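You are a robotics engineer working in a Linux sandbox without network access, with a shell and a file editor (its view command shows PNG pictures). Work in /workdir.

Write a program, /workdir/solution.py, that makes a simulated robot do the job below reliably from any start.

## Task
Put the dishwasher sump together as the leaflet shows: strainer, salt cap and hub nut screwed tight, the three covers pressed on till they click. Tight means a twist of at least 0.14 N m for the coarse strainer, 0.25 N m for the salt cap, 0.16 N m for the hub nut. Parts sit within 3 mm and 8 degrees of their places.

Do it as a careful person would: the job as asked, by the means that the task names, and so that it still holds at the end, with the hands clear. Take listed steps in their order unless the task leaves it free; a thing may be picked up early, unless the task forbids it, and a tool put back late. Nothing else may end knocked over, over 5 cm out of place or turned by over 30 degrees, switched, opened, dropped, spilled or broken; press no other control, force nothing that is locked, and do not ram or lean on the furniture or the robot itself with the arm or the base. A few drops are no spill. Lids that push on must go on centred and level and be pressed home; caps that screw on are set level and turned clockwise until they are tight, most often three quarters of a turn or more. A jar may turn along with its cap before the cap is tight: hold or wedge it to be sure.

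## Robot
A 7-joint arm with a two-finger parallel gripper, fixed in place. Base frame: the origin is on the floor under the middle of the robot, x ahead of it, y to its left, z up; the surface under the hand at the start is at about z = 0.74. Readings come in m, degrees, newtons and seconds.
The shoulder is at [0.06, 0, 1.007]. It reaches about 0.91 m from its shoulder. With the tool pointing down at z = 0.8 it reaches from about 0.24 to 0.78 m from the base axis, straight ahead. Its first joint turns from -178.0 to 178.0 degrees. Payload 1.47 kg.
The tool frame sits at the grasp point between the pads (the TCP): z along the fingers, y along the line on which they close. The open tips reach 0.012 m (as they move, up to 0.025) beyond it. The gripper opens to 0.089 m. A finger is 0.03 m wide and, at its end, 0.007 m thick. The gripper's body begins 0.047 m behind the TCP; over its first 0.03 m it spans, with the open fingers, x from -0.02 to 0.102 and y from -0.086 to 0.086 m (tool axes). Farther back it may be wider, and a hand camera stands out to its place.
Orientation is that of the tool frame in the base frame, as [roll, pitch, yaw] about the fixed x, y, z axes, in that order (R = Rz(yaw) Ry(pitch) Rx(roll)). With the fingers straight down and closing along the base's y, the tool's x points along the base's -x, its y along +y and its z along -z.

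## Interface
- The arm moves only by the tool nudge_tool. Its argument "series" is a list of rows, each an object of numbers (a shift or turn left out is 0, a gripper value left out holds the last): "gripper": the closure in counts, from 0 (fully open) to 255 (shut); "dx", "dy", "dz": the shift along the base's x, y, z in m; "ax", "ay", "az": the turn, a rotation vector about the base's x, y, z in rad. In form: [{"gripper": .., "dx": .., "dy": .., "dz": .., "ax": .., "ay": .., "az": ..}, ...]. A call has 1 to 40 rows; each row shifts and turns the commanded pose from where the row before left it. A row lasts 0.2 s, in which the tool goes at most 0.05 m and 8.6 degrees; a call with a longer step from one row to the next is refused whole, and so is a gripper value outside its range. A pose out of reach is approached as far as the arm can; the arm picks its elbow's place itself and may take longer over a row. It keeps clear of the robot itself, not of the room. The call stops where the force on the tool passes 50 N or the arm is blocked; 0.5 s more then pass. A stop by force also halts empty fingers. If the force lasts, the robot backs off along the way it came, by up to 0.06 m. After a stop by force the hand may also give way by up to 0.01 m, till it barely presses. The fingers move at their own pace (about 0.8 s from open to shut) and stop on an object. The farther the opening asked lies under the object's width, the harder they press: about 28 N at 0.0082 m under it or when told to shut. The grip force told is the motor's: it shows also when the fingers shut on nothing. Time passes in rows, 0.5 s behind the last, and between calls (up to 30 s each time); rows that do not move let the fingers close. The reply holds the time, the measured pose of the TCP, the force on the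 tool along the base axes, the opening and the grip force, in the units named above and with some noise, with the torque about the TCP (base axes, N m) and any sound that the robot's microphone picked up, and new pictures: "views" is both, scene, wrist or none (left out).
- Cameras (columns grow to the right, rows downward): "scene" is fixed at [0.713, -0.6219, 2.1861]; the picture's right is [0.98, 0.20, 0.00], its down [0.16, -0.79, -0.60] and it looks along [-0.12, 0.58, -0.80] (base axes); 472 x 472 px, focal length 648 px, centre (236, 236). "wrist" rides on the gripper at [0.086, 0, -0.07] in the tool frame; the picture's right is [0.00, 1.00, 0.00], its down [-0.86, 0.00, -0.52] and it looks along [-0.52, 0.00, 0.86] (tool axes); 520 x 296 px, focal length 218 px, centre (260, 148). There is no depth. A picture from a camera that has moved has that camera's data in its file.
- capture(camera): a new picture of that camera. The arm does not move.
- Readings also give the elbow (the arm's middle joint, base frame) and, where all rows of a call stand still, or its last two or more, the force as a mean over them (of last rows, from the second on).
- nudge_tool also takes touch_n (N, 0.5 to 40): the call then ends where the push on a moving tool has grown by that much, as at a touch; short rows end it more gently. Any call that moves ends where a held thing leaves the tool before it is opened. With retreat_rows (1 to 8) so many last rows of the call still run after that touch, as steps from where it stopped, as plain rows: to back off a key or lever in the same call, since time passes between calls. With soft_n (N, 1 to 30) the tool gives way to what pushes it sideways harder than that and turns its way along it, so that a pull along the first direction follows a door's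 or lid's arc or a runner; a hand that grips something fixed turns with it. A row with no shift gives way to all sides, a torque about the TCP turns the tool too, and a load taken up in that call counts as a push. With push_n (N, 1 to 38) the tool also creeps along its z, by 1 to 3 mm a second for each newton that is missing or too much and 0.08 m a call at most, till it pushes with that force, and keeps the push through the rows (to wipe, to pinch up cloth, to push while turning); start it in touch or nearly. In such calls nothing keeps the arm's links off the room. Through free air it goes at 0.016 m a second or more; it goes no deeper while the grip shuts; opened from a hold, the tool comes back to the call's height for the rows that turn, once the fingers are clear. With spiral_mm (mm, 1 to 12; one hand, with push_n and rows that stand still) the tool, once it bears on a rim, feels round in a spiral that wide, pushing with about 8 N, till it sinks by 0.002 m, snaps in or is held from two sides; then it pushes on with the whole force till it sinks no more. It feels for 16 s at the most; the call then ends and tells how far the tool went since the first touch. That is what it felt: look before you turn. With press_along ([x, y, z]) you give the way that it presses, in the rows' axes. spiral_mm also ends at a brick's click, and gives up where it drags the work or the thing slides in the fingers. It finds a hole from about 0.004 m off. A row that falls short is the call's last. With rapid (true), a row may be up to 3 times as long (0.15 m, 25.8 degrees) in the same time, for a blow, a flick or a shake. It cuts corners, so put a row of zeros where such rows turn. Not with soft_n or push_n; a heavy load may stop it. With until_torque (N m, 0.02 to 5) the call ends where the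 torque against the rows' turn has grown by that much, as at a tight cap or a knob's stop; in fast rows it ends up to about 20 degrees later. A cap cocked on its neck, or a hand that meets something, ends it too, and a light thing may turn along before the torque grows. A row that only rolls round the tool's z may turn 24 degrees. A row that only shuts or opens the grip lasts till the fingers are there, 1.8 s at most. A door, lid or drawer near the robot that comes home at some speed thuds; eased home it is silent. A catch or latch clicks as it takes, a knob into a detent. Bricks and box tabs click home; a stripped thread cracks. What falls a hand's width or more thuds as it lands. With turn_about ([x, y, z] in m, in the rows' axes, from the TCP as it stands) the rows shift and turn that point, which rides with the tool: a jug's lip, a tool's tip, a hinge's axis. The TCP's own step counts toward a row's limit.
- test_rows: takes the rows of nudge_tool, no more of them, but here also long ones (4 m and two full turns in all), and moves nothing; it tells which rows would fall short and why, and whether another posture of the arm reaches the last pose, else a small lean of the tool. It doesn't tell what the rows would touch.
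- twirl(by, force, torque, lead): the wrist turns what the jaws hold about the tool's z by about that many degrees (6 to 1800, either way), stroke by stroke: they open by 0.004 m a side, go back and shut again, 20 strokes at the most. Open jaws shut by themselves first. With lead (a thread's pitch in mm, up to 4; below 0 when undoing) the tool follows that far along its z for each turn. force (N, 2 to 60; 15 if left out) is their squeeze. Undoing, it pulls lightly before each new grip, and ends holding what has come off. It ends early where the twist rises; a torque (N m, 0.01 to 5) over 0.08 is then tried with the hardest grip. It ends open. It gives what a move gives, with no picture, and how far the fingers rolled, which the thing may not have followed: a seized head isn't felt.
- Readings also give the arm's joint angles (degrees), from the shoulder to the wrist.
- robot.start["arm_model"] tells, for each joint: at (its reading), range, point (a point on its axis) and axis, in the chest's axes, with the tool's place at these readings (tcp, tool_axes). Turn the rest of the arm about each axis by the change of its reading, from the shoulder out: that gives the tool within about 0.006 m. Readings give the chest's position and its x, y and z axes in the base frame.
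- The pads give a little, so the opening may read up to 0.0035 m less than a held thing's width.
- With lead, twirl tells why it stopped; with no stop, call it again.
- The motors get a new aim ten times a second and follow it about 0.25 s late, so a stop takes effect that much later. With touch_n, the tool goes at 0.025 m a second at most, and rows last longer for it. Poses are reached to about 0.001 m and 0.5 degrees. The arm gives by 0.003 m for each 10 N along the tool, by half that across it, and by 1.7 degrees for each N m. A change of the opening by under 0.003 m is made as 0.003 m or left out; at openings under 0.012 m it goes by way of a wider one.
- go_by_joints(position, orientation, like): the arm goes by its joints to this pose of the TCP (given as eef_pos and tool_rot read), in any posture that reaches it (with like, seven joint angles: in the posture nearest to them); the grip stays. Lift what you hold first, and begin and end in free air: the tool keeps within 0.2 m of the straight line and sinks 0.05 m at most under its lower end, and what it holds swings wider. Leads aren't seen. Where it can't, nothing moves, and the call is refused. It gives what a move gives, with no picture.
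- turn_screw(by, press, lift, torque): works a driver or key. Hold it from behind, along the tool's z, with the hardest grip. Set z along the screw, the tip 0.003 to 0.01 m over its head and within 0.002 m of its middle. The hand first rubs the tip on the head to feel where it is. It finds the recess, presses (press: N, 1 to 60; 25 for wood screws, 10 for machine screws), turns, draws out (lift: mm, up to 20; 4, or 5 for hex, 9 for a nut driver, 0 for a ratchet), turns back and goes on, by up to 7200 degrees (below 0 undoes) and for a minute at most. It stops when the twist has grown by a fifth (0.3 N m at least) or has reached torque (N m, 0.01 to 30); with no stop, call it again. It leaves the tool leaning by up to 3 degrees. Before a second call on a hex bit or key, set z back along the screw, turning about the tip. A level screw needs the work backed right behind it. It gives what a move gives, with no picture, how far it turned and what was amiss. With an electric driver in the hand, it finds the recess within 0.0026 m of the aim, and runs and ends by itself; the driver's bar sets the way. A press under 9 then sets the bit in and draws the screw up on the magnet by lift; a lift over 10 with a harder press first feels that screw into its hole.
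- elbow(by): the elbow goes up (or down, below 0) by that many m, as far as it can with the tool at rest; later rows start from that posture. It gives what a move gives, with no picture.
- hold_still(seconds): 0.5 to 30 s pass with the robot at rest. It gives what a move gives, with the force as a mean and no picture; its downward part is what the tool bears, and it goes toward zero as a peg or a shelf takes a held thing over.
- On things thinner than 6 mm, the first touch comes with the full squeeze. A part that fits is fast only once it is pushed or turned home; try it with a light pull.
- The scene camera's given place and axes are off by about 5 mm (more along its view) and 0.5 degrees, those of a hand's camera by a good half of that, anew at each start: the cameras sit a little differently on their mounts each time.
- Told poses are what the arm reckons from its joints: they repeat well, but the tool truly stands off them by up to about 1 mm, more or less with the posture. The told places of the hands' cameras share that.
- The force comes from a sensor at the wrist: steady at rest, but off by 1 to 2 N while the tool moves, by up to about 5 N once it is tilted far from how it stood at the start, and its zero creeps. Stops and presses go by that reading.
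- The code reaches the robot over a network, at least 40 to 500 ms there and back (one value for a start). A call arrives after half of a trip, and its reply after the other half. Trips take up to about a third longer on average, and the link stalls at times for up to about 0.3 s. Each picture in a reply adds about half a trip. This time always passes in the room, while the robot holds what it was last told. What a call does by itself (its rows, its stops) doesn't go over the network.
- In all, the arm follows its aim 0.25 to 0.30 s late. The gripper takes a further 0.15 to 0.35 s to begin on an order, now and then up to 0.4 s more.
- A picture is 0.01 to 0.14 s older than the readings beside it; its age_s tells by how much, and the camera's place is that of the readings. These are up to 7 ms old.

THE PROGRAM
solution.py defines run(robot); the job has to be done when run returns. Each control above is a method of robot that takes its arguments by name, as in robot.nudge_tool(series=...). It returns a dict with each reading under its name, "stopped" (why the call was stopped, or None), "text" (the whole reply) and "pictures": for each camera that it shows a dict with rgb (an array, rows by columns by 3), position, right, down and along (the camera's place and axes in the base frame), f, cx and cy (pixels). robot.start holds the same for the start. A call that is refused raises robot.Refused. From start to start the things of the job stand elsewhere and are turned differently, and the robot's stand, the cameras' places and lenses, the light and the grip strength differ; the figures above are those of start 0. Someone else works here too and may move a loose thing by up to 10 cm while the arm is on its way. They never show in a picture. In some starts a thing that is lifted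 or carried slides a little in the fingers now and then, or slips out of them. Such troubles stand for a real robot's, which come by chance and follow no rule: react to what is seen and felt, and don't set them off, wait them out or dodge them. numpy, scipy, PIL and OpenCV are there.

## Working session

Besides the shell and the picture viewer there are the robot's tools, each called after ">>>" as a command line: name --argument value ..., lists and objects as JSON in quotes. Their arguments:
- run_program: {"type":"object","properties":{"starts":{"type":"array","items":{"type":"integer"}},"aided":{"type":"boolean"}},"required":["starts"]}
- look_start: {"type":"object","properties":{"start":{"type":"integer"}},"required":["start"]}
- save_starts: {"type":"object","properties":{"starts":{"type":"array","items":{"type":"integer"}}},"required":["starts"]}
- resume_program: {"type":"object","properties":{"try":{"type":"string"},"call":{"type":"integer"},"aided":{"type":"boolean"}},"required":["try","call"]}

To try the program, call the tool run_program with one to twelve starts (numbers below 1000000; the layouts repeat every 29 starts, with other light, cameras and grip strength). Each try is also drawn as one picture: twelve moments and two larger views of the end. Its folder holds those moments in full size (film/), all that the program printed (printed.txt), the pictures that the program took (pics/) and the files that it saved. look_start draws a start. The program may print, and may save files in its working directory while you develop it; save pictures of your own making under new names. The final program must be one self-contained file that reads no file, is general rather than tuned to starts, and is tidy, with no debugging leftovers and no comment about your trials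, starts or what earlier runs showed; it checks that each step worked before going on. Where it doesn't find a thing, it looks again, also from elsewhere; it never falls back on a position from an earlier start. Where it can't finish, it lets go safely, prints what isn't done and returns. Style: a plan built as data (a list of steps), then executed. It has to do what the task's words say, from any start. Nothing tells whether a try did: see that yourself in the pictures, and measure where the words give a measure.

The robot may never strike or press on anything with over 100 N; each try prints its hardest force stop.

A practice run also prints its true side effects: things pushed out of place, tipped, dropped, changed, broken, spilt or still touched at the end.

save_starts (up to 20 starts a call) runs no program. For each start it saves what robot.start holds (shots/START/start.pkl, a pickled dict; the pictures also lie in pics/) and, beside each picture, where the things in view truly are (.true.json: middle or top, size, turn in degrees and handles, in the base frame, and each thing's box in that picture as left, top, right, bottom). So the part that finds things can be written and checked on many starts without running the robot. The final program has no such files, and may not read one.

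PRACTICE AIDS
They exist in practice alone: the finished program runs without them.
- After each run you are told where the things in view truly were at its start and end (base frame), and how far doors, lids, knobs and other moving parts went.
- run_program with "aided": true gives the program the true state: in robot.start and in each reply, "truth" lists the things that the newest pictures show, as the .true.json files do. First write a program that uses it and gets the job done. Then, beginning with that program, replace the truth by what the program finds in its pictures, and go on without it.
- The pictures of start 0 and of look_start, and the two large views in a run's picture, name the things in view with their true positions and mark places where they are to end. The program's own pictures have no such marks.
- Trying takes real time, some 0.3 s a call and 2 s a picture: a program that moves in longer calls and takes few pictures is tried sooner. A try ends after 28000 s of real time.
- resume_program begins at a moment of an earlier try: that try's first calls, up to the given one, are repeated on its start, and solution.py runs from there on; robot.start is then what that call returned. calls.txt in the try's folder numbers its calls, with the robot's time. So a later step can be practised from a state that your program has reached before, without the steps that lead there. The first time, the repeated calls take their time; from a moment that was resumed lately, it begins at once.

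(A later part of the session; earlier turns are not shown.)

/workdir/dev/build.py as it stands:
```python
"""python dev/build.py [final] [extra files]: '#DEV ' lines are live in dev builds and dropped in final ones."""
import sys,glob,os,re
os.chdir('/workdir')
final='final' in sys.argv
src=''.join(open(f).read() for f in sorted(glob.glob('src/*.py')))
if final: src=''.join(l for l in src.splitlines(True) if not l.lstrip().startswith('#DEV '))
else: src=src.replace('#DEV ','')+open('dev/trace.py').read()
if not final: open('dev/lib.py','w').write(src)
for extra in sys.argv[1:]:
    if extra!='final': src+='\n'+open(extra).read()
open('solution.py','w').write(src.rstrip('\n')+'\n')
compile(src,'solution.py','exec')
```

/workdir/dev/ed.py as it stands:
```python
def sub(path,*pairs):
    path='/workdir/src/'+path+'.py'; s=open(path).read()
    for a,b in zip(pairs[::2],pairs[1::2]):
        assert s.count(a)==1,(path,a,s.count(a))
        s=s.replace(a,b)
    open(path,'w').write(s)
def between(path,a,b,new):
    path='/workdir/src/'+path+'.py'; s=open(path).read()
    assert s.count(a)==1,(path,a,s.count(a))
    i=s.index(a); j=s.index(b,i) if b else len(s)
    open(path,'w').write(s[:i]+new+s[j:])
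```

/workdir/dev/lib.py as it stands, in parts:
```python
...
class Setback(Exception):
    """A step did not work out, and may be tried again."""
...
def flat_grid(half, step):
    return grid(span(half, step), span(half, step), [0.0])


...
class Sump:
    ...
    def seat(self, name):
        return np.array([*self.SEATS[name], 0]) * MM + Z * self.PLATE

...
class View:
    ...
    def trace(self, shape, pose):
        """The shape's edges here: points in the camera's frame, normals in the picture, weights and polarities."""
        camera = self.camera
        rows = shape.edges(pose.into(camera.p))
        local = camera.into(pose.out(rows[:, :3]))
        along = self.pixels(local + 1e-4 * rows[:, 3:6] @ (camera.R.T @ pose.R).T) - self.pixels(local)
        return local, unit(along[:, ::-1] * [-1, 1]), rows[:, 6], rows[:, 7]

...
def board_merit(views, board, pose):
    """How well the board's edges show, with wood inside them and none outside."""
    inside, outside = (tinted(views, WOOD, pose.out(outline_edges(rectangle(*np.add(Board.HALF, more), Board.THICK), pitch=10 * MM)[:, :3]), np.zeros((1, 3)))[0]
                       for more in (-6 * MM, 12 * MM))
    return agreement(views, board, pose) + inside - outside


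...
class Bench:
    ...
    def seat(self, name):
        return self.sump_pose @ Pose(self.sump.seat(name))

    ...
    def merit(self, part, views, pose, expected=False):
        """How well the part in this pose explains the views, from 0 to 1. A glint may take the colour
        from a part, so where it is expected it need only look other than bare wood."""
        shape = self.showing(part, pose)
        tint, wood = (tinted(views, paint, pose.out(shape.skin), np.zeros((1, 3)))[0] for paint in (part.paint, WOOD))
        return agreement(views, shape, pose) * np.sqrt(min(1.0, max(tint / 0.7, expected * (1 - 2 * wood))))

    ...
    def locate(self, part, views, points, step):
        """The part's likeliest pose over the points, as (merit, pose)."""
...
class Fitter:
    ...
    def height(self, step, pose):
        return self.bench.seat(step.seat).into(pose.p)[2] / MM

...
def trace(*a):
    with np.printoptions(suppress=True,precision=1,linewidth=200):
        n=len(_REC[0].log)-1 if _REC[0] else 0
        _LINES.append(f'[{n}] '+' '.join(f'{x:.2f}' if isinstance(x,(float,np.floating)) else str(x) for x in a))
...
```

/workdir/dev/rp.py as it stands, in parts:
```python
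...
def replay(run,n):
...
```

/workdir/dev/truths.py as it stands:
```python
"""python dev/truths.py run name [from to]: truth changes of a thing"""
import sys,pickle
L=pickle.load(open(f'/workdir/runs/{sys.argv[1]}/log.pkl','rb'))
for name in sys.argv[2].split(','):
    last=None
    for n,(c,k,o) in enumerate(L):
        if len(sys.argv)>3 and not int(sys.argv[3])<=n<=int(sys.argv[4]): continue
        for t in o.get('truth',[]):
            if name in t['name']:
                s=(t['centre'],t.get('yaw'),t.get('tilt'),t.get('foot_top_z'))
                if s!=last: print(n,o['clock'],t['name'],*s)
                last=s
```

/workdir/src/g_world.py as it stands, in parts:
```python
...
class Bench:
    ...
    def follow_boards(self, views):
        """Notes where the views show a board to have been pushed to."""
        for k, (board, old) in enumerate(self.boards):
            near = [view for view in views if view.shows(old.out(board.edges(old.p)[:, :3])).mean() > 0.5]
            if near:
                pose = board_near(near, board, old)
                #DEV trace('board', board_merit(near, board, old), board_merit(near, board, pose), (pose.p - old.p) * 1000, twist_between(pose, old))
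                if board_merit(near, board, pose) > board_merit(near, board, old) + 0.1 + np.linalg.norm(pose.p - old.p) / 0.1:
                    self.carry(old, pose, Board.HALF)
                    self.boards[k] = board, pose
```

```bash
cd /workdir && cat dev/lg.sh; dev/lg.sh 051_start187 6 7 70 | cut -c1-210
```

```text
#!/bin/bash
# dev/lg.sh run fromstep tostep [maxlines]
awk -v a=$2 -v b=$3 '/======== STEP/{k=$4; s=1} (s&&k>=a&&k<=b)||(!s&&a<0)' /workdir/runs/$1/log.txt | grep -v "travel" | sed -e 's/the force on the tool changed by as much as was ask.*/TOUCH/' -e 's/nudge_tool//' -e 's/  */ /g' -e 's/\[ /[/g' -e 's/ \]/]/g' | cut -c1-190 | head -${4:-80}
[141] ======== STEP 6 salt cap seal clock 305.00
[141] plan salt cap seal lean 45.00 [0. -11.2 45.6] 0.52 24.00
[144] close look salt cap seal 0.66 [0.3 0.5 0.3] 0.00 0.00
[154] board 1.20 1.62 [1.9 2.4 -0.] 0.53
[154] board 0.54 0.91 [6.7 22.4 -0.] 2.03
[154] seen salt cap seal 0.62 [521.4 136. 761.] 10.60
[154] plan salt cap seal lean 34.66 [0. -11.2 45.6] 0.41 24.00
[157] close look salt cap seal 0.43 [-0.2 0.6 0.1] 0.00 10.60
[162] board 1.64 1.64 [-0.1 0.2 -0.] 0.01
[162] board 0.33 0.73 [-7.3 -9.8 -0.] 3.40
[162] seen salt cap seal 0.64 [521.4 136.1 760.7] 11.27
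[166] board 1.61 1.61 [-0.2 0.1 -0.] 0.03
[166] seen salt cap seal 0.68 [521.4 136.4 761.] 0.00
[166] plan salt cap seal lean 45.00 [-0. -11.2 45.6] 7.42 24.00
[169] close look salt cap seal 0.47 [0.5 0.3 -0.] 0.00 0.00
[179] board 1.18 1.66 [5.6 2.2 -0.] 0.98
[179] seen salt cap seal 0.68 [529.3 141.1 759.4] 9.33
[179] plan salt cap seal lean 36.69 [-0. -11.2 45.6] 2.43 24.00
[182] close look salt cap seal 0.58 [0.1 -0.5 1.2] 18.00 9.33
[192] board 1.51 1.57 [0.5 0.4 -0.] 0.08
[192] seen salt cap seal 0.68 [534.9 149. 760.7] 18.00
[192] SETBACK salt cap seal there is no way to take it
[199] board 1.54 1.55 [0.4 0.1 -0.] 0.10
[199] seen salt cap seal 0.81 [534.6 149. 760.6] 18.00
[199] plan salt cap seal lean 0.52 [0. -22.3 29.1] 1.55 23.50
[202] close look salt cap seal 0.68 [0.4 -0.4 0.] 18.00 18.00
[204] {'touch_n': 4} -> [523.6 129.1 789.5] F [-0.5, -0.1, 1.2] Tz 0.00 w 23.70 0.00 [] row 10: TOUCH
[206] gripped [-0.1 -0.3 -0.2] 9.90 9.50 28.20 [0.1 0. 0.7]
[206] gauge salt cap seal 0.59 [-0.8 -0.3 -1.6] [10.6 -0.8 0.1] 
[207] lifted True [-0.1 -0.2 0.]
[210] gauge salt cap seal 0.68 [0.3 -0.1 -0.2] [3.8 -0.6 0.] 
[210] sump now 0.70 [-0.2 1.4 0.] 0.14
[212] slipped on 14.58 [-1.2 2.3 -0.9] 9.90
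[218] {'touch_n': 4} -> [487. 273.2 818.9] F [-0.1, 0.0, 0.6] Tz -0.01 w 35.90 0.10 [] row 17: TOUCH
[218] on the rim 16.46 [-0.1 0. 0.6]
[220] {'touch_n': 4} -> [486.9 272.4 808.9] F [0.2, -0.6, 0.1] Tz 0.00 w 46.00 0.30 [] row 6: TOUCH
[221] push -0.90 [0.6 -2. 2.1] []
[222] push -3.40 [0.2 -1.5 2.7] []
[223] smoothed 0.33 True
[225] sump now 0.73 [0.4 -0.5 0.] -0.32
[225] ON SEAT salt cap seal 0.70 0.70 [0.7 0.3 -0.] 1.25
[225] ======== STEP 7 mesh filter clock 478.00
[225] plan mesh filter lean 30.30 [-0. 0. 39.6] 0.00 64.00
[228] close look mesh filter 0.12 [-0.4 0.3 0.3] 31.37 30.30
[233] board 0.98 1.62 [1.8 -11.3 -0.] 4.98
[233] seen mesh filter 0.63 [164.6 387.5 751.] 26.43
[233] plan mesh filter lean 26.43 [-0. -0. 39.6] 0.00 64.00
[236] close look mesh filter 0.67 [-0.3 -0.2 0.7] 26.62 26.43
[239] gripped [0.5 -0.1 -0.1] 48.90 50.00 27.80 [0. 0.1 0.5]
[239] gauge mesh filter 0.61 [-0.4 -0.6 -0.2] [0. -0.5 0.] 
[240] lifted True [0.1 0. -0.5]
[243] gauge mesh filter 0.73 [-0.5 0.1 7.] [-0. -0. -0.2] SLID
[243] sump now 0.76 [-0. -1. 0.] 0.16
[246] gauge mesh filter 0.74 [-0.2 -0. 0.1] [-0. 0. -0.1] 
[246] sump now 0.81 [-0. 0.2 0.] -0.08
[248] down mesh filter 1.42 [0. 0.4] [-0.1 -0. 0.9]
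[251] sump now 0.85 [0.2 0.2 0.] -0.13
[251] ON SEAT mesh filter 0.67 0.67 [-0.2 0.1 0.4] 0.95
```

```bash
cd /workdir && cat src/f_bench.py; grep -h "\] board" runs/0{42,49,51}_*/log.txt | awk '{ if ($4-$3>0.1) print }' | sed -e 's/  */ /g' | sort -k4 -n | head -70
```

```text
# ------------------------------------------------------------------ finding the furniture

def rectangles_in(inside, around, half, step):
    """Where a map of likeness shows a rectangle, as (score, row, column, yaw), the best first."""
    size = 2 * round(0.24 / step) + 1
    scores = []
    for yaw in range(0, 180, 5):
        d = (np.abs(flat_grid(0.24, step) @ turn(Z, yaw))[:, :2] - half).max(1).reshape(size, size)
        core, rim = (m / m.sum() for m in (d < 0, (d > 0.005) & (d < 0.04)))
        scores.append(cv2.filter2D(inside, -1, core - rim) + cv2.filter2D(around, -1, rim))
    best, yaws = np.max(scores, 0), 5 * np.argmax(scores, 0)
    peaks = np.argwhere(best == ndimage.maximum_filter(best, round(0.2 / step)))
    return sorted(((best[i, j], i, j, yaws[i, j]) for i, j in peaks), reverse=True)


def plate_guesses(view, chain):
    """Places where the scene picture shows a grey plate of the sump's size, the likeliest first."""
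    points = flat_grid(0.9, 0.01).reshape(181, 181, 3) + [*chain.shoulder[:2], TABLE + Sump.PLATE]
    light = view.rgb.mean(2) + 4
    tint = np.log(view.rgb + 4) - np.log(light)[..., None]
    colourful = np.linalg.norm(tint - np.median(tint[light > np.percentile(light, 60)], 0), axis=2)
    light /= np.percentile(light, 75)
    grey = np.interp(colourful, [0.23, 0.33], [1, 0]) * np.interp(light, [0.25, 0.35, 0.7, 0.85], [0, 1, 1, 0])
    grey, pale = (view.look_up(m * view.open, view.project(points)) for m in (grey, np.interp(light, [0.65, 0.85], [0, 0.3])))
    found = [points[i, j] for score, i, j, _ in rectangles_in(grey, pale, Sump.HALF, 0.01) if score > 0.25]
    return [point for point in found if 0.35 < chain.radius(point) < 0.75][:3]


def sump_in(view, sump, near):
    """The sump's pose in a picture from above, or None."""
    poses = [Pose(np.array([near[0], near[1], TABLE]), turn(Z, yaw)) for yaw in range(0, 360, 4)]
    rough = search([view], sump, poses, flat_grid(0.15, 0.005), play=2 * MM)
    fits = [fit([view], sump, pose, (10, 10, 3, 0, 0, 4)) for _, pose in rough[:10]]
    best = max(fits, key=lambda pose: agreement([view], sump, pose))
    return best if agreement([view], sump, best) > 0.5 else None


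def board_merit(views, board, pose):
    """How well the board's edges show, with wood inside them and none outside."""
    inside, outside = (tinted(views, WOOD, pose.out(outline_edges(rectangle(*np.add(Board.HALF, more), Board.THICK), pitch=10 * MM)[:, :3]), np.zeros((1, 3)))[0]
                       for more in (-6 * MM, 12 * MM))
    return agreement(views, board, pose) + inside - outside


def board_near(views, board, rough):
    poses = [rough @ Pose(np.zeros(3), turn(Z, yaw)) for yaw in span(8, 1)]
    found = [pose for half in (0.01, 0.03) for _, pose in search(views, board, poses, flat_grid(half, 0.002), 1.5 * MM)[:3]]
    return max((fit(views, board, pose, (4, 4, 0, 0, 0, 2), reaches=(3, 2, 2, 1.5)) for pose in found), key=lambda pose: board_merit(views, board, pose))


def boards_in(views, sump_pose):
    """The two boards, as (Board, pose); the one with the pegs is on the right."""
    points = flat_grid(0.8, 0.008) + [*sump_pose.p[:2], TABLE + Board.THICK]
    wood = tinted(views, WOOD, np.zeros((1, 3)), points).reshape(201, 201)
    boards = []
    for score, i, j, yaw in rectangles_in(wood, 0 * wood, Board.HALF, 0.008)[:2]:
        if score > 0.3:
            middle, yaw = points[201 * i + j] - Z * Board.THICK, yaw + 180 * (turn(Z, yaw)[:, 0] @ sump_pose.R[:, 0] < 0)
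            board = Board(Board.PEGS if sump_pose.into(middle)[0] > 0 else Board.NEST)
            boards.append((board, board_near(views, board, Pose(middle, turn(Z, yaw)))))
    return boards


def leaflet_in(views, sump_pose):
    """The pose of the leaflet, which stands behind the sump."""
    poses = [sump_pose @ Pose(0.2 * Y, turn(Z, yaw)) for yaw in span(12, 1.5)]
    rough = search(views, Leaflet(), poses, flat_grid(0.07, 0.004), 2 * MM)
    fits = [fit(views, Leaflet(), pose, (8, 8, 2, 1, 0, 2)) for _, pose in rough[:4]]
    return max(fits, key=lambda pose: agreement(views, Leaflet(), pose))
[165] board 0.22 0.52 [-23.7 -3.7 0. ] 8.45
[145] board 0.50 0.65 [-8.4 -5. 0. ] 5.46
[162] board 0.33 0.73 [-7.3 -9.8 -0. ] 3.40
[154] board 0.54 0.91 [ 6.7 22.4 -0. ] 2.03
[140] board 0.82 1.02 [-1.2 -7.4 -0. ] 0.35
[152] board 0.97 1.21 [-0.8 4.1 -0. ] 0.12
[293] board 1.02 1.27 [-2.4 -0.8 0. ] 0.05
[148] board 0.77 1.37 [ 0.4 4.8 -0. ] 1.22
[247] board 1.24 1.37 [-0.9 1.3 -0. ] 0.01
[172] board 1.15 1.38 [ 2.1 1.4 -0. ] 0.39
[145] board 0.99 1.39 [ 1. -3.6 -0. ] 0.67
[173] board 0.89 1.39 [6.7 3.9 0. ] 1.24
[164] board 0.93 1.41 [ 7. 2. -0.] 0.69
[296] board 0.99 1.42 [-0.8 -6.6 -0. ] 1.88
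[158] board 1.22 1.43 [ 0.4 2.4 -0. ] 0.26
[159] board 0.69 1.43 [ 0.3 6.9 -0. ] 1.74
[140] board 1.08 1.44 [ 1.2 2.2 -0. ] 0.75
[143] board 1.03 1.45 [-0.1 -2.5 -0. ] 0.27
[146] board 0.95 1.45 [ 1.8 2.7 -0. ] 0.86
[147] board 1.21 1.45 [ 2. 1. -0.] 0.35
[151] board 1.02 1.46 [ 4.6 -1.9 -0. ] 0.73
[159] board 1.00 1.46 [ 4.4 3.4 -0. ] 0.80
[146] board 0.83 1.47 [ 1.6 3.8 -0. ] 1.11
[183] board 1.26 1.47 [ 2.1 -0.5 -0. ] 0.28
[184] board 0.89 1.48 [7.2 3.5 0. ] 1.41
[147] board 1.30 1.52 [ 0.8 -1.8 -0. ] 0.10
[153] board 1.24 1.53 [ 0.1 -1.6 -0. ] 0.69
[145] board 1.14 1.55 [ 5.7 -1.1 -0. ] 0.40
[280] board 1.32 1.56 [-2.1 -0.4 -0. ] 0.01
[143] board 1.10 1.57 [ 1.7 3. -0. ] 1.13
[150] board 1.37 1.57 [ 1.3 1.2 -0. ] 0.47
[357] board 1.31 1.57 [ 1.8 -0.6 -0. ] 0.09
[150] board 1.23 1.58 [3. 2.6 0. ] 0.76
[119] board 1.46 1.59 [-0.2 -1.4 -0. ] 0.20
[153] board 1.39 1.60 [ 0.3 -1.5 -0. ] 0.19
[157] board 1.38 1.60 [ 1.4 1.6 -0. ] 0.65
[165] board 1.49 1.60 [ 0.5 1.2 -0. ] 0.28
[302] board 1.47 1.60 [-1.4 -0.2 -0. ] 0.29
[149] board 1.19 1.61 [ 3.3 -0.5 -0. ] 0.34
[150] board 1.09 1.61 [ 1.9 3.8 -0. ] 1.07
[214] board 1.39 1.61 [-0.7 3. -0. ] 0.08
[293] board 1.10 1.61 [ 1.5 -3.5 -0. ] 0.98
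[349] board 1.50 1.61 [-0.5 1.2 -0. ] 0.21
[154] board 1.20 1.62 [ 1.9 2.4 -0. ] 0.53
[233] board 0.98 1.62 [ 1.8 -11.3 -0. ] 4.98
[143] board 1.19 1.63 [ 0.9 -3.5 -0. ] 0.84
[149] board 1.24 1.63 [ 1.1 2.7 -0. ] 0.86
[168] board 0.96 1.63 [-4.3 5.5 -0. ] 1.67
[194] board 0.84 1.63 [ 1.3 6.2 -0. ] 0.14
[152] board 1.34 1.64 [ 1.2 2. -0. ] 0.46
[152] board 1.39 1.65 [ 0.9 1.6 -0. ] 0.62
[155] board 1.26 1.65 [ 2.3 2.4 -0. ] 0.56
[193] board 1.14 1.65 [ 4.2 -1.8 -0. ] 0.79
[121] board 1.55 1.66 [-1.4 0.2 -0. ] 0.01
[143] board 1.16 1.66 [ 2.4 2.2 -0. ] 0.70
[179] board 1.18 1.66 [ 5.6 2.2 -0. ] 0.98
[253] board 1.35 1.66 [-1.9 -1. -0. ] 0.01
[218] board 0.87 1.67 [ 8.9 0.4 -0. ] 0.19
[145] board 1.36 1.68 [ 0.4 1.9 -0. ] 0.67
[175] board 1.03 1.71 [ 7.7 2.5 -0. ] 0.53
[144] board 1.31 1.77 [ 3.3 -1. -0. ] 0.35
[322] board 1.31 1.88 [-1.2 -2.3 -0. ] 0.06
[221] board 1.58 1.96 [ 1. -1.1 0. ] 0.08
```

```bash
cd /workdir && python - <<'E'
import sys; sys.path.insert(0,'dev')
from ed import sub
sub('src/g_world.py',"if board_merit(near, board, pose) > board_merit(near, board, old) + 0.1 + np.linalg.norm(pose.p - old.p) / 0.1:","if board_merit(near, board, pose) > max(1.1, board_merit(near, board, old) + 0.1 + np.linalg.norm(pose.p - old.p) / 0.1):")
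E
dev/lg.sh 051_start180 6 6 100 | grep -v "board" | cut -c1-170; python dev/truths.py 051_start180 seal 170 275 | cut -c1-100
```

```text
[138] ======== STEP 6 salt cap seal clock 305.60
[138] plan salt cap seal lean 45.00 [0. 11.2 45.6] 0.63 24.00
[141] close look salt cap seal 0.76 [1.7 -2. 0.2] 0.00 0.00
[151] seen salt cap seal 0.64 [568. 144.4 760.9] 0.00
[151] plan salt cap seal lean 45.00 [-0. -11.2 45.6] 4.85 24.00
[154] close look salt cap seal 0.66 [0.6 -0.2 0.] 9.66 0.00
[164] seen salt cap seal 0.69 [578.3 148. 760.6] 18.00
[164] plan salt cap seal lean 0.46 [0. 22.3 29.1] 1.54 23.50
[167] close look salt cap seal 0.64 [-0.9 -0.5 -0.] 18.00 18.00
[169] {'touch_n': 4} -> [557.7 157.2 790.5] F [-0.2, -0.1, 0.7] Tz 0.01 w 22.90 0.10 [] row 10: TOUCH
[171] gripped [-0. -0.2 0.9] 10.00 9.50 27.50 [0.1 -0.3 0.1]
[171] gauge salt cap seal 0.54 [-0.7 0.4 -2.9] [-16.5 -0.8 -0.1] 
[172] lifted True [-0.1 -0.2 -0.1]
[175] gauge salt cap seal 0.61 [-0.1 -0.4 0.8] [-3.5 -0.1 -0.] 
[175] sump now 0.74 [1. 0.5 -0.] -0.27
[176] {} -> [498.6 302.5 825.7] F [0.0, -0.5, -0.1] Tz 0.00 w 0.00 22.30 [] row 4: the held thing left the tool; the commanded pose is 
[177] slipped on 13.85 [0.2 -0.4 0.2] 0.00
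[183] {'touch_n': 4} -> [511. 285.7 823.8] F [0.1, -0.4, 0.5] Tz 0.01 w 35.50 0.20 [] row 15: TOUCH
[183] on the rim 21.29 [0.1 -0.4 0.5]
[185] {'touch_n': 4} -> [511.2 284.7 819.1] F [1.2, -1.4, 0.7] Tz 0.00 w 45.90 1.10 [] row 4: TOUCH
[186] push -0.40 [0.1 -2.6 3.] []
[187] push -1.30 [0.5 -2.5 5.2] []
[188] push -3.00 [1.2 -2.9 6.2] []
[189] push -4.50 [1. -3.6 7.6] []
[190] push -6.20 [-0.3 -3.7 9.] []
[191] push -6.80 [0.3 -2.8 10.6] []
[192] push -7.50 [0.8 -2. 12.7] []
[193] push -8.60 [-1.4 -3.1 16.5] []
[194] push -9.10 [-1. -3.2 18.2] []
[195] smoothed 4.58 False
[197] sump now 0.76 [-0.2 -0.1 -0.] -0.02
[197] ON SEAT salt cap seal 0.33 0.29 [-1.2 0.5 0.] 20.93
[201] ON SEAT salt cap seal 0.46 0.46 [2.5 0.4 -0.1] 21.61
[201] SETBACK salt cap seal it is not home
[204] sump now 0.82 [1.2 0.4 -0.] -0.04
[204] ON SEAT salt cap seal 0.42 0.42 [0.6 -0.2 -0.] 21.95
[208] ON SEAT salt cap seal 0.46 0.46 [1.6 -0.1 0.] 20.61
[213] {'touch_n': 4} -> [511.6 286. 824.4] F [0.6, -0.3, 0.2] Tz -0.01 w 36.30 0.10 [] row 15: TOUCH
[213] on the rim 21.89 [0.6 -0.3 0.2]
[215] {'touch_n': 4} -> [512.1 285.5 820.7] F [1.5, 0.7, 0.9] Tz 0.02 w 45.50 0.50 [] row 4: TOUCH
[216] push -0.30 [1. -0.8 3.4] []
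[217] push -1.00 [1.1 -0.8 6.7] []
[218] push -1.60 [2.1 -0.7 8.] []
[219] push -2.00 [2.3 -1.2 10.9] []
[220] push -2.20 [1.1 -2. 15.1] []
[221] push -2.40 [-0.7 -2.3 19.9] []
[222] smoothed 14.16 False
[224] sump now 0.80 [-0.9 -0.8 -0.] -0.00
[224] ON SEAT salt cap seal 0.35 0.24 [1.2 3.3 -0.1] 20.64
[228] ON SEAT salt cap seal 0.41 0.41 [2.2 2.4 0.1] 21.99
[232] seen salt cap seal 0.68 [545. 303.6 785.6] 18.09
[232] SETBACK salt cap seal it is not home
[239] seen salt cap seal 0.72 [545.1 303.6 785.4] 17.77
[239] plan salt cap seal lean 17.77 [-0. 23.2 25.6] 0.04 23.50
[242] close look salt cap seal 0.45 [-0.2 0.3 0.8] 15.06 17.77
[247] seen salt cap seal 0.60 [544.6 303.9 787.] 19.06
[247] plan salt cap seal lean 19.06 [-0. -23.3 25.6] 0.03 23.50
[250] close look salt cap seal 0.69 [0. -0.7 -0.2] 20.82 19.06
[253] gripped [0.3 -0.1 -2.8] 9.60 9.50 28.10 [0.8 -1.4 0.7]
[253] gauge salt cap seal 0.68 [-0.3 0.4 -0.4] [2.5 -1.3 0.] 
[254] lifted True [0.1 0. -0.1]
[257] gauge salt cap seal 0.65 [0.3 -0.1 0.1] [-0.2 -0.2 -0.] 
[257] sump now 0.73 [0.4 0.2 -0.] -0.14
[259] slipped on 16.14 [-2.2 3.4 2.] 9.20
[265] {'touch_n': 4} -> [511.1 284.9 819.6] F [-0.2, -0.2, 0.7] Tz 0.02 w 35.20 0.00 [] row 17: TOUCH
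[265] on the rim 17.09 [-0.2 -0.2 0.7]
[267] {'touch_n': 4} -> [511.3 285. 806.2] F [-0.3, 0.2, 0.6] Tz 0.03 w 45.10 0.00 [] row 8: TOUCH
[268] smoothed 0.76 True
[270] sump now 0.77 [-1.2 0.6 -0.] 0.24
[270] ON SEAT salt cap seal 0.65 0.65 [1.7 -0.7 -0.] 1.36
170 381.1 salt cap seal [0.581, 0.147, 0.762] -51.0 18 [0.748, 0.776]
171 383.2 salt cap seal [0.578, 0.148, 0.767] -51.0 1 [0.764, 0.769]
172 385.5 salt cap seal [0.578, 0.147, 0.782] -51.0 1 [0.779, 0.785]
173 387.2 salt cap seal [0.578, 0.148, 0.841] -51.0 1 [0.838, 0.843]
174 389.1 salt cap seal [0.51, 0.286, 0.841] -79.0 3 [0.837, 0.845]
175 390.4 salt cap seal [0.51, 0.285, 0.812] -79.0 3 [0.808, 0.817]
176 391.8 salt cap seal [0.531, 0.286, 0.791] -41.0 23 [0.773, 0.808]
177 397.4 salt cap seal [0.533, 0.287, 0.79] -36.0 23 [0.773, 0.808]
178 399.1 salt cap seal [0.546, 0.294, 0.789] -2.0 20 [0.776, 0.803]
183 409.6 salt cap seal [0.547, 0.294, 0.791] -2.0 15 [0.78, 0.802]
184 410.9 salt cap seal [0.546, 0.294, 0.789] 0.0 20 [0.776, 0.803]
185 412.4 salt cap seal [0.548, 0.294, 0.797] 9.0 40 [0.77, 0.824]
186 413.8 salt cap seal [0.549, 0.294, 0.798] 9.0 43 [0.77, 0.826]
187 415.1 salt cap seal [0.551, 0.291, 0.801] 10.0 54 [0.768, 0.834]
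188 416.4 salt cap seal [0.552, 0.29, 0.802] 10.0 56 [0.769, 0.835]
189 417.8 salt cap seal [0.554, 0.284, 0.805] 7.0 69 [0.769, 0.84]
190 419.3 salt cap seal [0.555, 0.277, 0.806] 4.0 87 [0.77, 0.842]
191 420.7 salt cap seal [0.555, 0.277, 0.806] 5.0 87 [0.77, 0.842]
192 422.0 salt cap seal [0.555, 0.277, 0.806] 5.0 88 [0.77, 0.842]
193 423.3 salt cap seal [0.556, 0.277, 0.806] 5.0 88 [0.77, 0.842]
194 424.7 salt cap seal [0.556, 0.277, 0.806] 6.0 88 [0.77, 0.841]
195 426.0 salt cap seal [0.556, 0.277, 0.806] 7.0 89 [0.771, 0.841]
196 427.8 salt cap seal [0.541, 0.303, 0.789] 17.0 20 [0.776, 0.803]
213 459.4 salt cap seal [0.542, 0.304, 0.79] 16.0 18 [0.777, 0.802]
214 460.8 salt cap seal [0.542, 0.304, 0.789] 17.0 20 [0.776, 0.802]
215 462.3 salt cap seal [0.544, 0.304, 0.794] 20.0 29 [0.773, 0.814]
216 463.7 salt cap seal [0.544, 0.304, 0.793] 20.0 30 [0.772, 0.814]
217 465.0 salt cap seal [0.544, 0.304, 0.794] 20.0 32 [0.772, 0.816]
219 467.7 salt cap seal [0.544, 0.304, 0.794] 20.0 31 [0.772, 0.816]
220 469.0 salt cap seal [0.545, 0.304, 0.794] 20.0 31 [0.772, 0.816]
221 470.4 salt cap seal [0.545, 0.304, 0.794] 21.0 32 [0.772, 0.816]
222 471.7 salt cap seal [0.546, 0.303, 0.796] 21.0 36 [0.771, 0.82]
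223 473.4 salt cap seal [0.546, 0.304, 0.789] 13.0 19 [0.776, 0.802]
253 535.3 salt cap seal [0.545, 0.303, 0.79] 15.0 20 [0.777, 0.802]
254 537.6 salt cap seal [0.545, 0.303, 0.805] 15.0 20 [0.792, 0.817]
255 539.3 salt cap seal [0.545, 0.303, 0.861] 15.0 20 [0.849, 0.874]
256 541.1 salt cap seal [0.511, 0.285, 0.859] 19.0 2 [0.856, 0.862]
257 542.7 salt cap seal [0.51, 0.285, 0.812] 19.0 2 [0.809, 0.815]
258 544.6 salt cap seal [0.51, 0.285, 0.8] 19.0 2 [0.797, 0.803]
259 550.4 salt cap seal [0.511, 0.285, 0.797] 19.0 12 [0.787, 0.806]
260 552.5 salt cap seal [0.513, 0.285, 0.78] 20.0 0 [0.778, 0.782]Traceback (most recent call last):
  File "<stdin>", line 3, in <module>
  File "/workdir/dev/ed.py", line 2, in sub
    path='/workdir/src/'+path+'.py'; s=open(path).read()
                                       ~~~~^^^^^^
FileNotFoundError: [Errno 2] No such file or directory: '/workdir/src/src/g_world.py.py'
```

```bash
cd /workdir && python - <<'E'
import sys; sys.path.insert(0,'dev')
from ed import sub
sub('g_world',"if board_merit(near, board, pose) > board_merit(near, board, old) + 0.1 + np.linalg.norm(pose.p - old.p) / 0.1:","if board_merit(near, board, pose) > max(1.1, board_merit(near, board, old) + 0.1 + np.linalg.norm(pose.p - old.p) / 0.1):")
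E
grep -H "ON SEAT salt cap seal" runs/0{39,4?,5?}_*/log.txt | awk '$NF>8' | sed -e 's/  */ /g' -e 's/runs.//' -e 's/.log.txt//'; dev/lg.sh 051_start179 6 6 100 | grep -v "board" | cut -c1-170 | sed -n 8,50p;  python dev/truths.py 051_start179 seal 160 200 | cut -c1-100
```

```text
042_start115:[187] ON SEAT salt cap seal 0.51 0.39 [1.7 0.3 0. ] 21.20
042_start115:[191] ON SEAT salt cap seal 0.53 0.53 [ 1.5 -0.3 -0.2] 20.88
042_start115:[194] ON SEAT salt cap seal 0.66 0.66 [ 0.9 -0.6 0. ] 21.28
042_start115:[198] ON SEAT salt cap seal 0.52 0.51 [ 2.2 -0.4 -0.2] 20.88
049_start168:[197] ON SEAT salt cap seal 0.59 0.54 [1.9 0.4 0. ] 21.29
049_start168:[201] ON SEAT salt cap seal 0.53 0.53 [ 2.2 -0.8 -0.1] 20.06
049_start168:[204] ON SEAT salt cap seal 0.60 0.60 [ 0.6 -0.7 -0.1] 21.54
049_start168:[208] ON SEAT salt cap seal 0.55 0.55 [ 1.4 0. -0.2] 20.37
051_start179:[179] ON SEAT salt cap seal 0.53 0.47 [2.7 0.5 0.1] 21.39
051_start179:[183] ON SEAT salt cap seal 0.54 0.53 [ 2.4 -0.6 -0.2] 21.31
051_start179:[186] ON SEAT salt cap seal 0.62 0.62 [ 1.6 -0.2 -0.1] 22.03
051_start179:[190] ON SEAT salt cap seal 0.54 0.54 [1.3 1.8 0.1] 20.40
051_start180:[197] ON SEAT salt cap seal 0.33 0.29 [-1.2 0.5 0. ] 20.93
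051_start180:[201] ON SEAT salt cap seal 0.46 0.46 [ 2.5 0.4 -0.1] 21.61
051_start180:[204] ON SEAT salt cap seal 0.42 0.42 [ 0.6 -0.2 -0. ] 21.95
051_start180:[208] ON SEAT salt cap seal 0.46 0.46 [ 1.6 -0.1 0. ] 20.61
051_start180:[224] ON SEAT salt cap seal 0.35 0.24 [ 1.2 3.3 -0.1] 20.64
051_start180:[228] ON SEAT salt cap seal 0.41 0.41 [2.2 2.4 0.1] 21.99
[157] gripped [0. 1. -0.8] 9.50 9.50 28.30 [-0.2 0.1 0.3]
[157] gauge salt cap seal 0.62 [-0.6 0. -1.7] [3.5 1.7 -0.] 
[158] lifted True [-0.1 0.2 0.]
[161] gauge salt cap seal 0.54 [0.7 -0.5 1.4] [4.4 -0.7 0.] 
[161] sump now 0.61 [-0.6 1.9 0.] -0.09
[163] {'touch_n': 8} -> [509.3 116.2 825.4] F [0.1, 1.3, -0.5] Tz 0.00 w 9.50 27.90 [] row 26: TOUCH
[163] slipped on 15.48 [0.1 1.3 -0.5] 9.50
[169] {'touch_n': 4} -> [508.4 135. 818.3] F [-0.1, 0.0, 0.2] Tz 0.00 w 36.50 0.10 [] row 17: TOUCH
[169] on the rim 15.70 [-0.1 0. 0.2]
[171] {'touch_n': 4} -> [508.7 135.4 817.] F [-0.1, 0.2, 0.5] Tz 0.01 w 45.50 0.50 [] row 3: TOUCH
[172] push -0.10 [-1.4 0.1 3.7] []
[173] push -0.70 [-4. -2.1 8.7] []
[174] push -1.70 [-1.8 -3.8 10.7] []
[175] push -2.30 [-3.4 -3.9 14.3] []
[176] push -2.40 [-3.5 -3. 17.4] []
[177] {} -> [508.4 132.1 815.8] F [-0.2, 1.61, 2.82] Tz 0.03 w 44.70 0.40 [] row 3: the held thing left the tool; the commanded pose is 
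[177] smoothed 10.27 False
[179] sump now 0.74 [0.2 -0.5 0.] -0.05
[179] ON SEAT salt cap seal 0.53 0.47 [2.7 0.5 0.1] 21.39
[183] ON SEAT salt cap seal 0.54 0.53 [2.4 -0.6 -0.2] 21.31
[183] SETBACK salt cap seal it is not home
[186] sump now 0.80 [0.8 -0.8 0.] 0.05
[186] ON SEAT salt cap seal 0.62 0.62 [1.6 -0.2 -0.1] 22.03
[190] ON SEAT salt cap seal 0.54 0.54 [1.3 1.8 0.1] 20.40
[195] {'touch_n': 4} -> [510.1 133.7 818.4] F [-1.15, 0.22, 2.74] Tz 0.02 w 36.00 0.20 [] row 18: TOUCH
[195] on the rim 15.80 [-1.1 0.2 2.7]
[197] {'touch_n': 4} -> [510.5 133.8 805.1] F [-0.6, 0.3, 0.6] Tz 0.02 w 46.00 0.30 [] row 9: TOUCH
[198] smoothed -0.43 True
[200] sump now 0.73 [-0.4 0.8 0.] -0.16
[200] ON SEAT salt cap seal 0.62 0.62 [1.3 -0.8 -0.1] 0.80
160 357.7 salt cap seal [0.511, 0.133, 0.861] 13.0 3 [0.856, 0.865]
161 359.1 salt cap seal [0.51, 0.133, 0.81] 13.0 3 [0.806, 0.815]
162 360.6 salt cap seal [0.509, 0.134, 0.8] 13.0 3 [0.796, 0.804]
163 366.4 salt cap seal [0.509, 0.134, 0.796] 13.0 22 [0.783, 0.809]
164 368.0 salt cap seal [0.51, 0.133, 0.788] 16.0 17 [0.774, 0.802]
169 378.1 salt cap seal [0.511, 0.132, 0.78] 16.0 0 [0.778, 0.782]
```

```bash
cd /workdir && cat dev/rp.py && python - <<'E'
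import sys; sys.path.insert(0,'dev')
from ed import sub
sub('j_scout','''        Unless it was felt to go home, its colour has to show as well."""''','''        Unless it was felt to go home, its colour has to show as well, and a ring must not show better beside the seat."""''',
'''        return pose if np.mean([self.bench.merit(part, views, pose, expected) for expected in (True, felt)]) > self.SURE else None''',
'''        merit = np.mean([self.bench.merit(part, views, pose, expected) for expected in (True, felt)])
        rival = self.bench.locate(part, views, pose.p + flat_grid(0.06, 0.004), 0.004)[0] if part.soft and not felt else 0
        #DEV if rival: trace('rival', rival)
        return pose if merit > max(self.SURE, rival - 0.1) else None''')
E
python dev/build.py dev/rec.py
```

```text
"""replay(run,n): runs that try's own solution on its logged replies up to (not into) call n+1; gives (module, fitter, frames)"""
import pickle,sys,types,os,numpy as np
np.set_printoptions(suppress=True,precision=2,linewidth=160)
class Halt(BaseException): pass
def replay(run,n):
    L=pickle.load(open(f'/workdir/runs/{run}/log.pkl','rb'))
    m=types.ModuleType('sol'); sys.modules['sol']=m; exec(compile(open(f'/workdir/runs/{run}/solution.py').read(),'sol','exec'),m.__dict__)
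    class R:
        start=L[0][2]; k=0
        class Refused(Exception): pass
        def __getattr__(s,name):
            def g(**kw):
                if s.k>=n: raise Halt
                if L[s.k+1][0]!=name:
                    if name=='go_by_joints': raise s.Refused
                    raise RuntimeError((s.k,name,L[s.k+1][0]))
                s.k+=1; return L[s.k][2]
            return g
    os.chdir('/tmp')
    try: m._run(m._Rec(R()))
    except Halt:
        tb=sys.exc_info()[2]; F={}
        while tb: F[tb.tb_frame.f_code.co_name]=tb.tb_frame.f_locals; tb=tb.tb_next
        return m,next(v for d in F.values() for v in d.values() if isinstance(v,m.Fitter)),F
```

```bash
cd /workdir && cat > /tmp/t1.py <<'E'
import sys,time; sys.path.insert(0,'/workdir/dev')
from rp import *
for run,n in (('051_start180',201),('051_start179',183),('049_start168',201),('042_start115',191)):
    m,f,F=replay(run,n)
    part=m.SEAL; views=f.scout.sights[part]
    t=time.time(); merit,pose=f.bench.locate(part,views,f.bench.seat('salt').p+m.flat_grid(0.06,0.004),0.004)
    print(run,len(views),merit,(pose.p-f.bench.seat('salt').p)*1000,pose.tilt,time.time()-t)
E
python /tmp/t1.py 2>&1 | grep -v "^salt\|^\[" | tail; python dev/truths.py 049_start168 seal 190 210 | cut -c1-100;  python dev/truths.py 042_start115 seal 175 195 | cut -c1-100
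```

```text
051_start180 2 0.3095883270527652 [30.17 18.19  8.03] 21.231409257669412 0.34012651443481445
051_start179 2 0.3806665375875521 [ 1.42 -0.68 -0.39] 0.0 0.2827632427215576
049_start168 2 0.6413990660983178 [ 0.53 -0.92 -0.45] 0.0 0.24805951118469238
042_start115 2 0.6375513509009235 [-0.28 -0.34 -0.25] 0.0 0.3844897747039795
190 430.6 salt cap seal [0.531, 0.152, 0.78] -39.0 0 [0.778, 0.782]
175 417.1 salt cap seal [0.551, 0.27, 0.78] -25.0 0 [0.778, 0.782]
```

```bash
cd /workdir && python - <<'E'
import sys; sys.path.insert(0,'dev')
from ed import sub
sub('j_scout',''', and a ring must not show better beside the seat."""''',''', and a hanging ring has to show clearly."""''',
'''        rival = self.bench.locate(part, views, pose.p + flat_grid(0.06, 0.004), 0.004)[0] if part.soft and not felt else 0
        #DEV if rival: trace('rival', rival)
        return pose if merit > max(self.SURE, rival - 0.1) else None''','''        return pose if merit > (0.5 if part.soft and not felt else self.SURE) else None''')
sub('k_job','''        #DEV trace('slipped on', self.height(step, self.pilot.load), self.arm.force, self.arm.opening * 1000)
''','''        #DEV trace('slipped on', self.height(step, self.pilot.load), self.arm.force, self.arm.opening * 1000)
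        if not self.arm.holds_something:
            raise Setback("it slipped out of the fingers")
''')
E
python dev/build.py dev/rec.py; grep -h "slipped on" runs/0{42,49,51}_*/log.txt | awk '{print $NF}' | tr '\n' ' '; dev/lg.sh 051_start188 11 11 60 | grep -v "board" | cut -c1-170;  cat src/b_shapes.py src/d_vision.py | wc
```

```text
9.60 9.70 10.10 9.50 9.90 9.60 10.10 9.60 10.10 9.90 10.00 10.10 9.90 10.00 10.00 10.10 10.10 10.10 9.60 9.60 9.50 0.00 9.20 10.10 9.60 10.00 9.90 9.60 9.60 [250] ======== STEP 11 spray arm clock 632.70
[250] plan spray arm lean 39.67 [-13.5 -0. 28.1] 1.28 88.00
[253] close look spray arm 0.63 [-1.6 1.4 1.7] 13.99 7.40
[255] {'touch_n': 4} -> [832. 3.7 789.8] F [0.1, 0.5, -0.9] Tz 0.03 w 88.40 0.10 ['out of reach, approached as far as the arm can: row 6 (row 6: the arm is stretched; sho
[255] SETBACK spray arm the fingers met something
[263] seen spray arm 0.65 [838.1 25.5 745.2] 16.62
[263] plan spray arm lean 47.18 [17.3 -9.2 66.7] 2.09 74.40
[266] close look spray arm 0.72 [1.6 -0. -1.6] 9.54 16.62
[269] gripped [0.2 -0. -0.1] 31.60 30.40 27.90 [0.1 0.6 -0.8]
[270] lifted True [-0. -0.1 -0.4]
[274] {'touch_n': 4} -> [211.6 478.4 786.8] F [0.0, 0.5, 0.1] Tz 0.04 w 31.30 28.20 [] row 16: TOUCH
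[282] seen spray arm 0.74 [221.6 537.6 751.9] 0.00
[282] plan spray arm lean 0.00 [0. 0. 28.4] 0.00 88.00
[285] close look spray arm 0.66 [-0. -0.6 -0.] 0.00 0.00
[288] gripped [-0.6 -0.2 -0.2] 44.10 44.00 27.50 [-0.2 0.8 -0.5]
[288] gauge spray arm 0.63 [0.7 0.4 -0.1] [0. 1.1 0.2] 
[289] lifted True [0.1 0. -0.8]
[292] gauge spray arm 0.64 [-0.2 -0.6 2.3] [-0. -1.3 -0.] 
[292] sump now 0.81 [0.4 0. -0.] -0.04
[294] down spray arm 69.83 [-0.3 0.6] [-0.2 0.8 -1.3]
[297] sump now 0.83 [0. 0.1 -0.] 0.01
[297] ON SEAT spray arm 0.72 0.72 [-0.1 0.2 66.6] 1.15
    463    3228   24545
```

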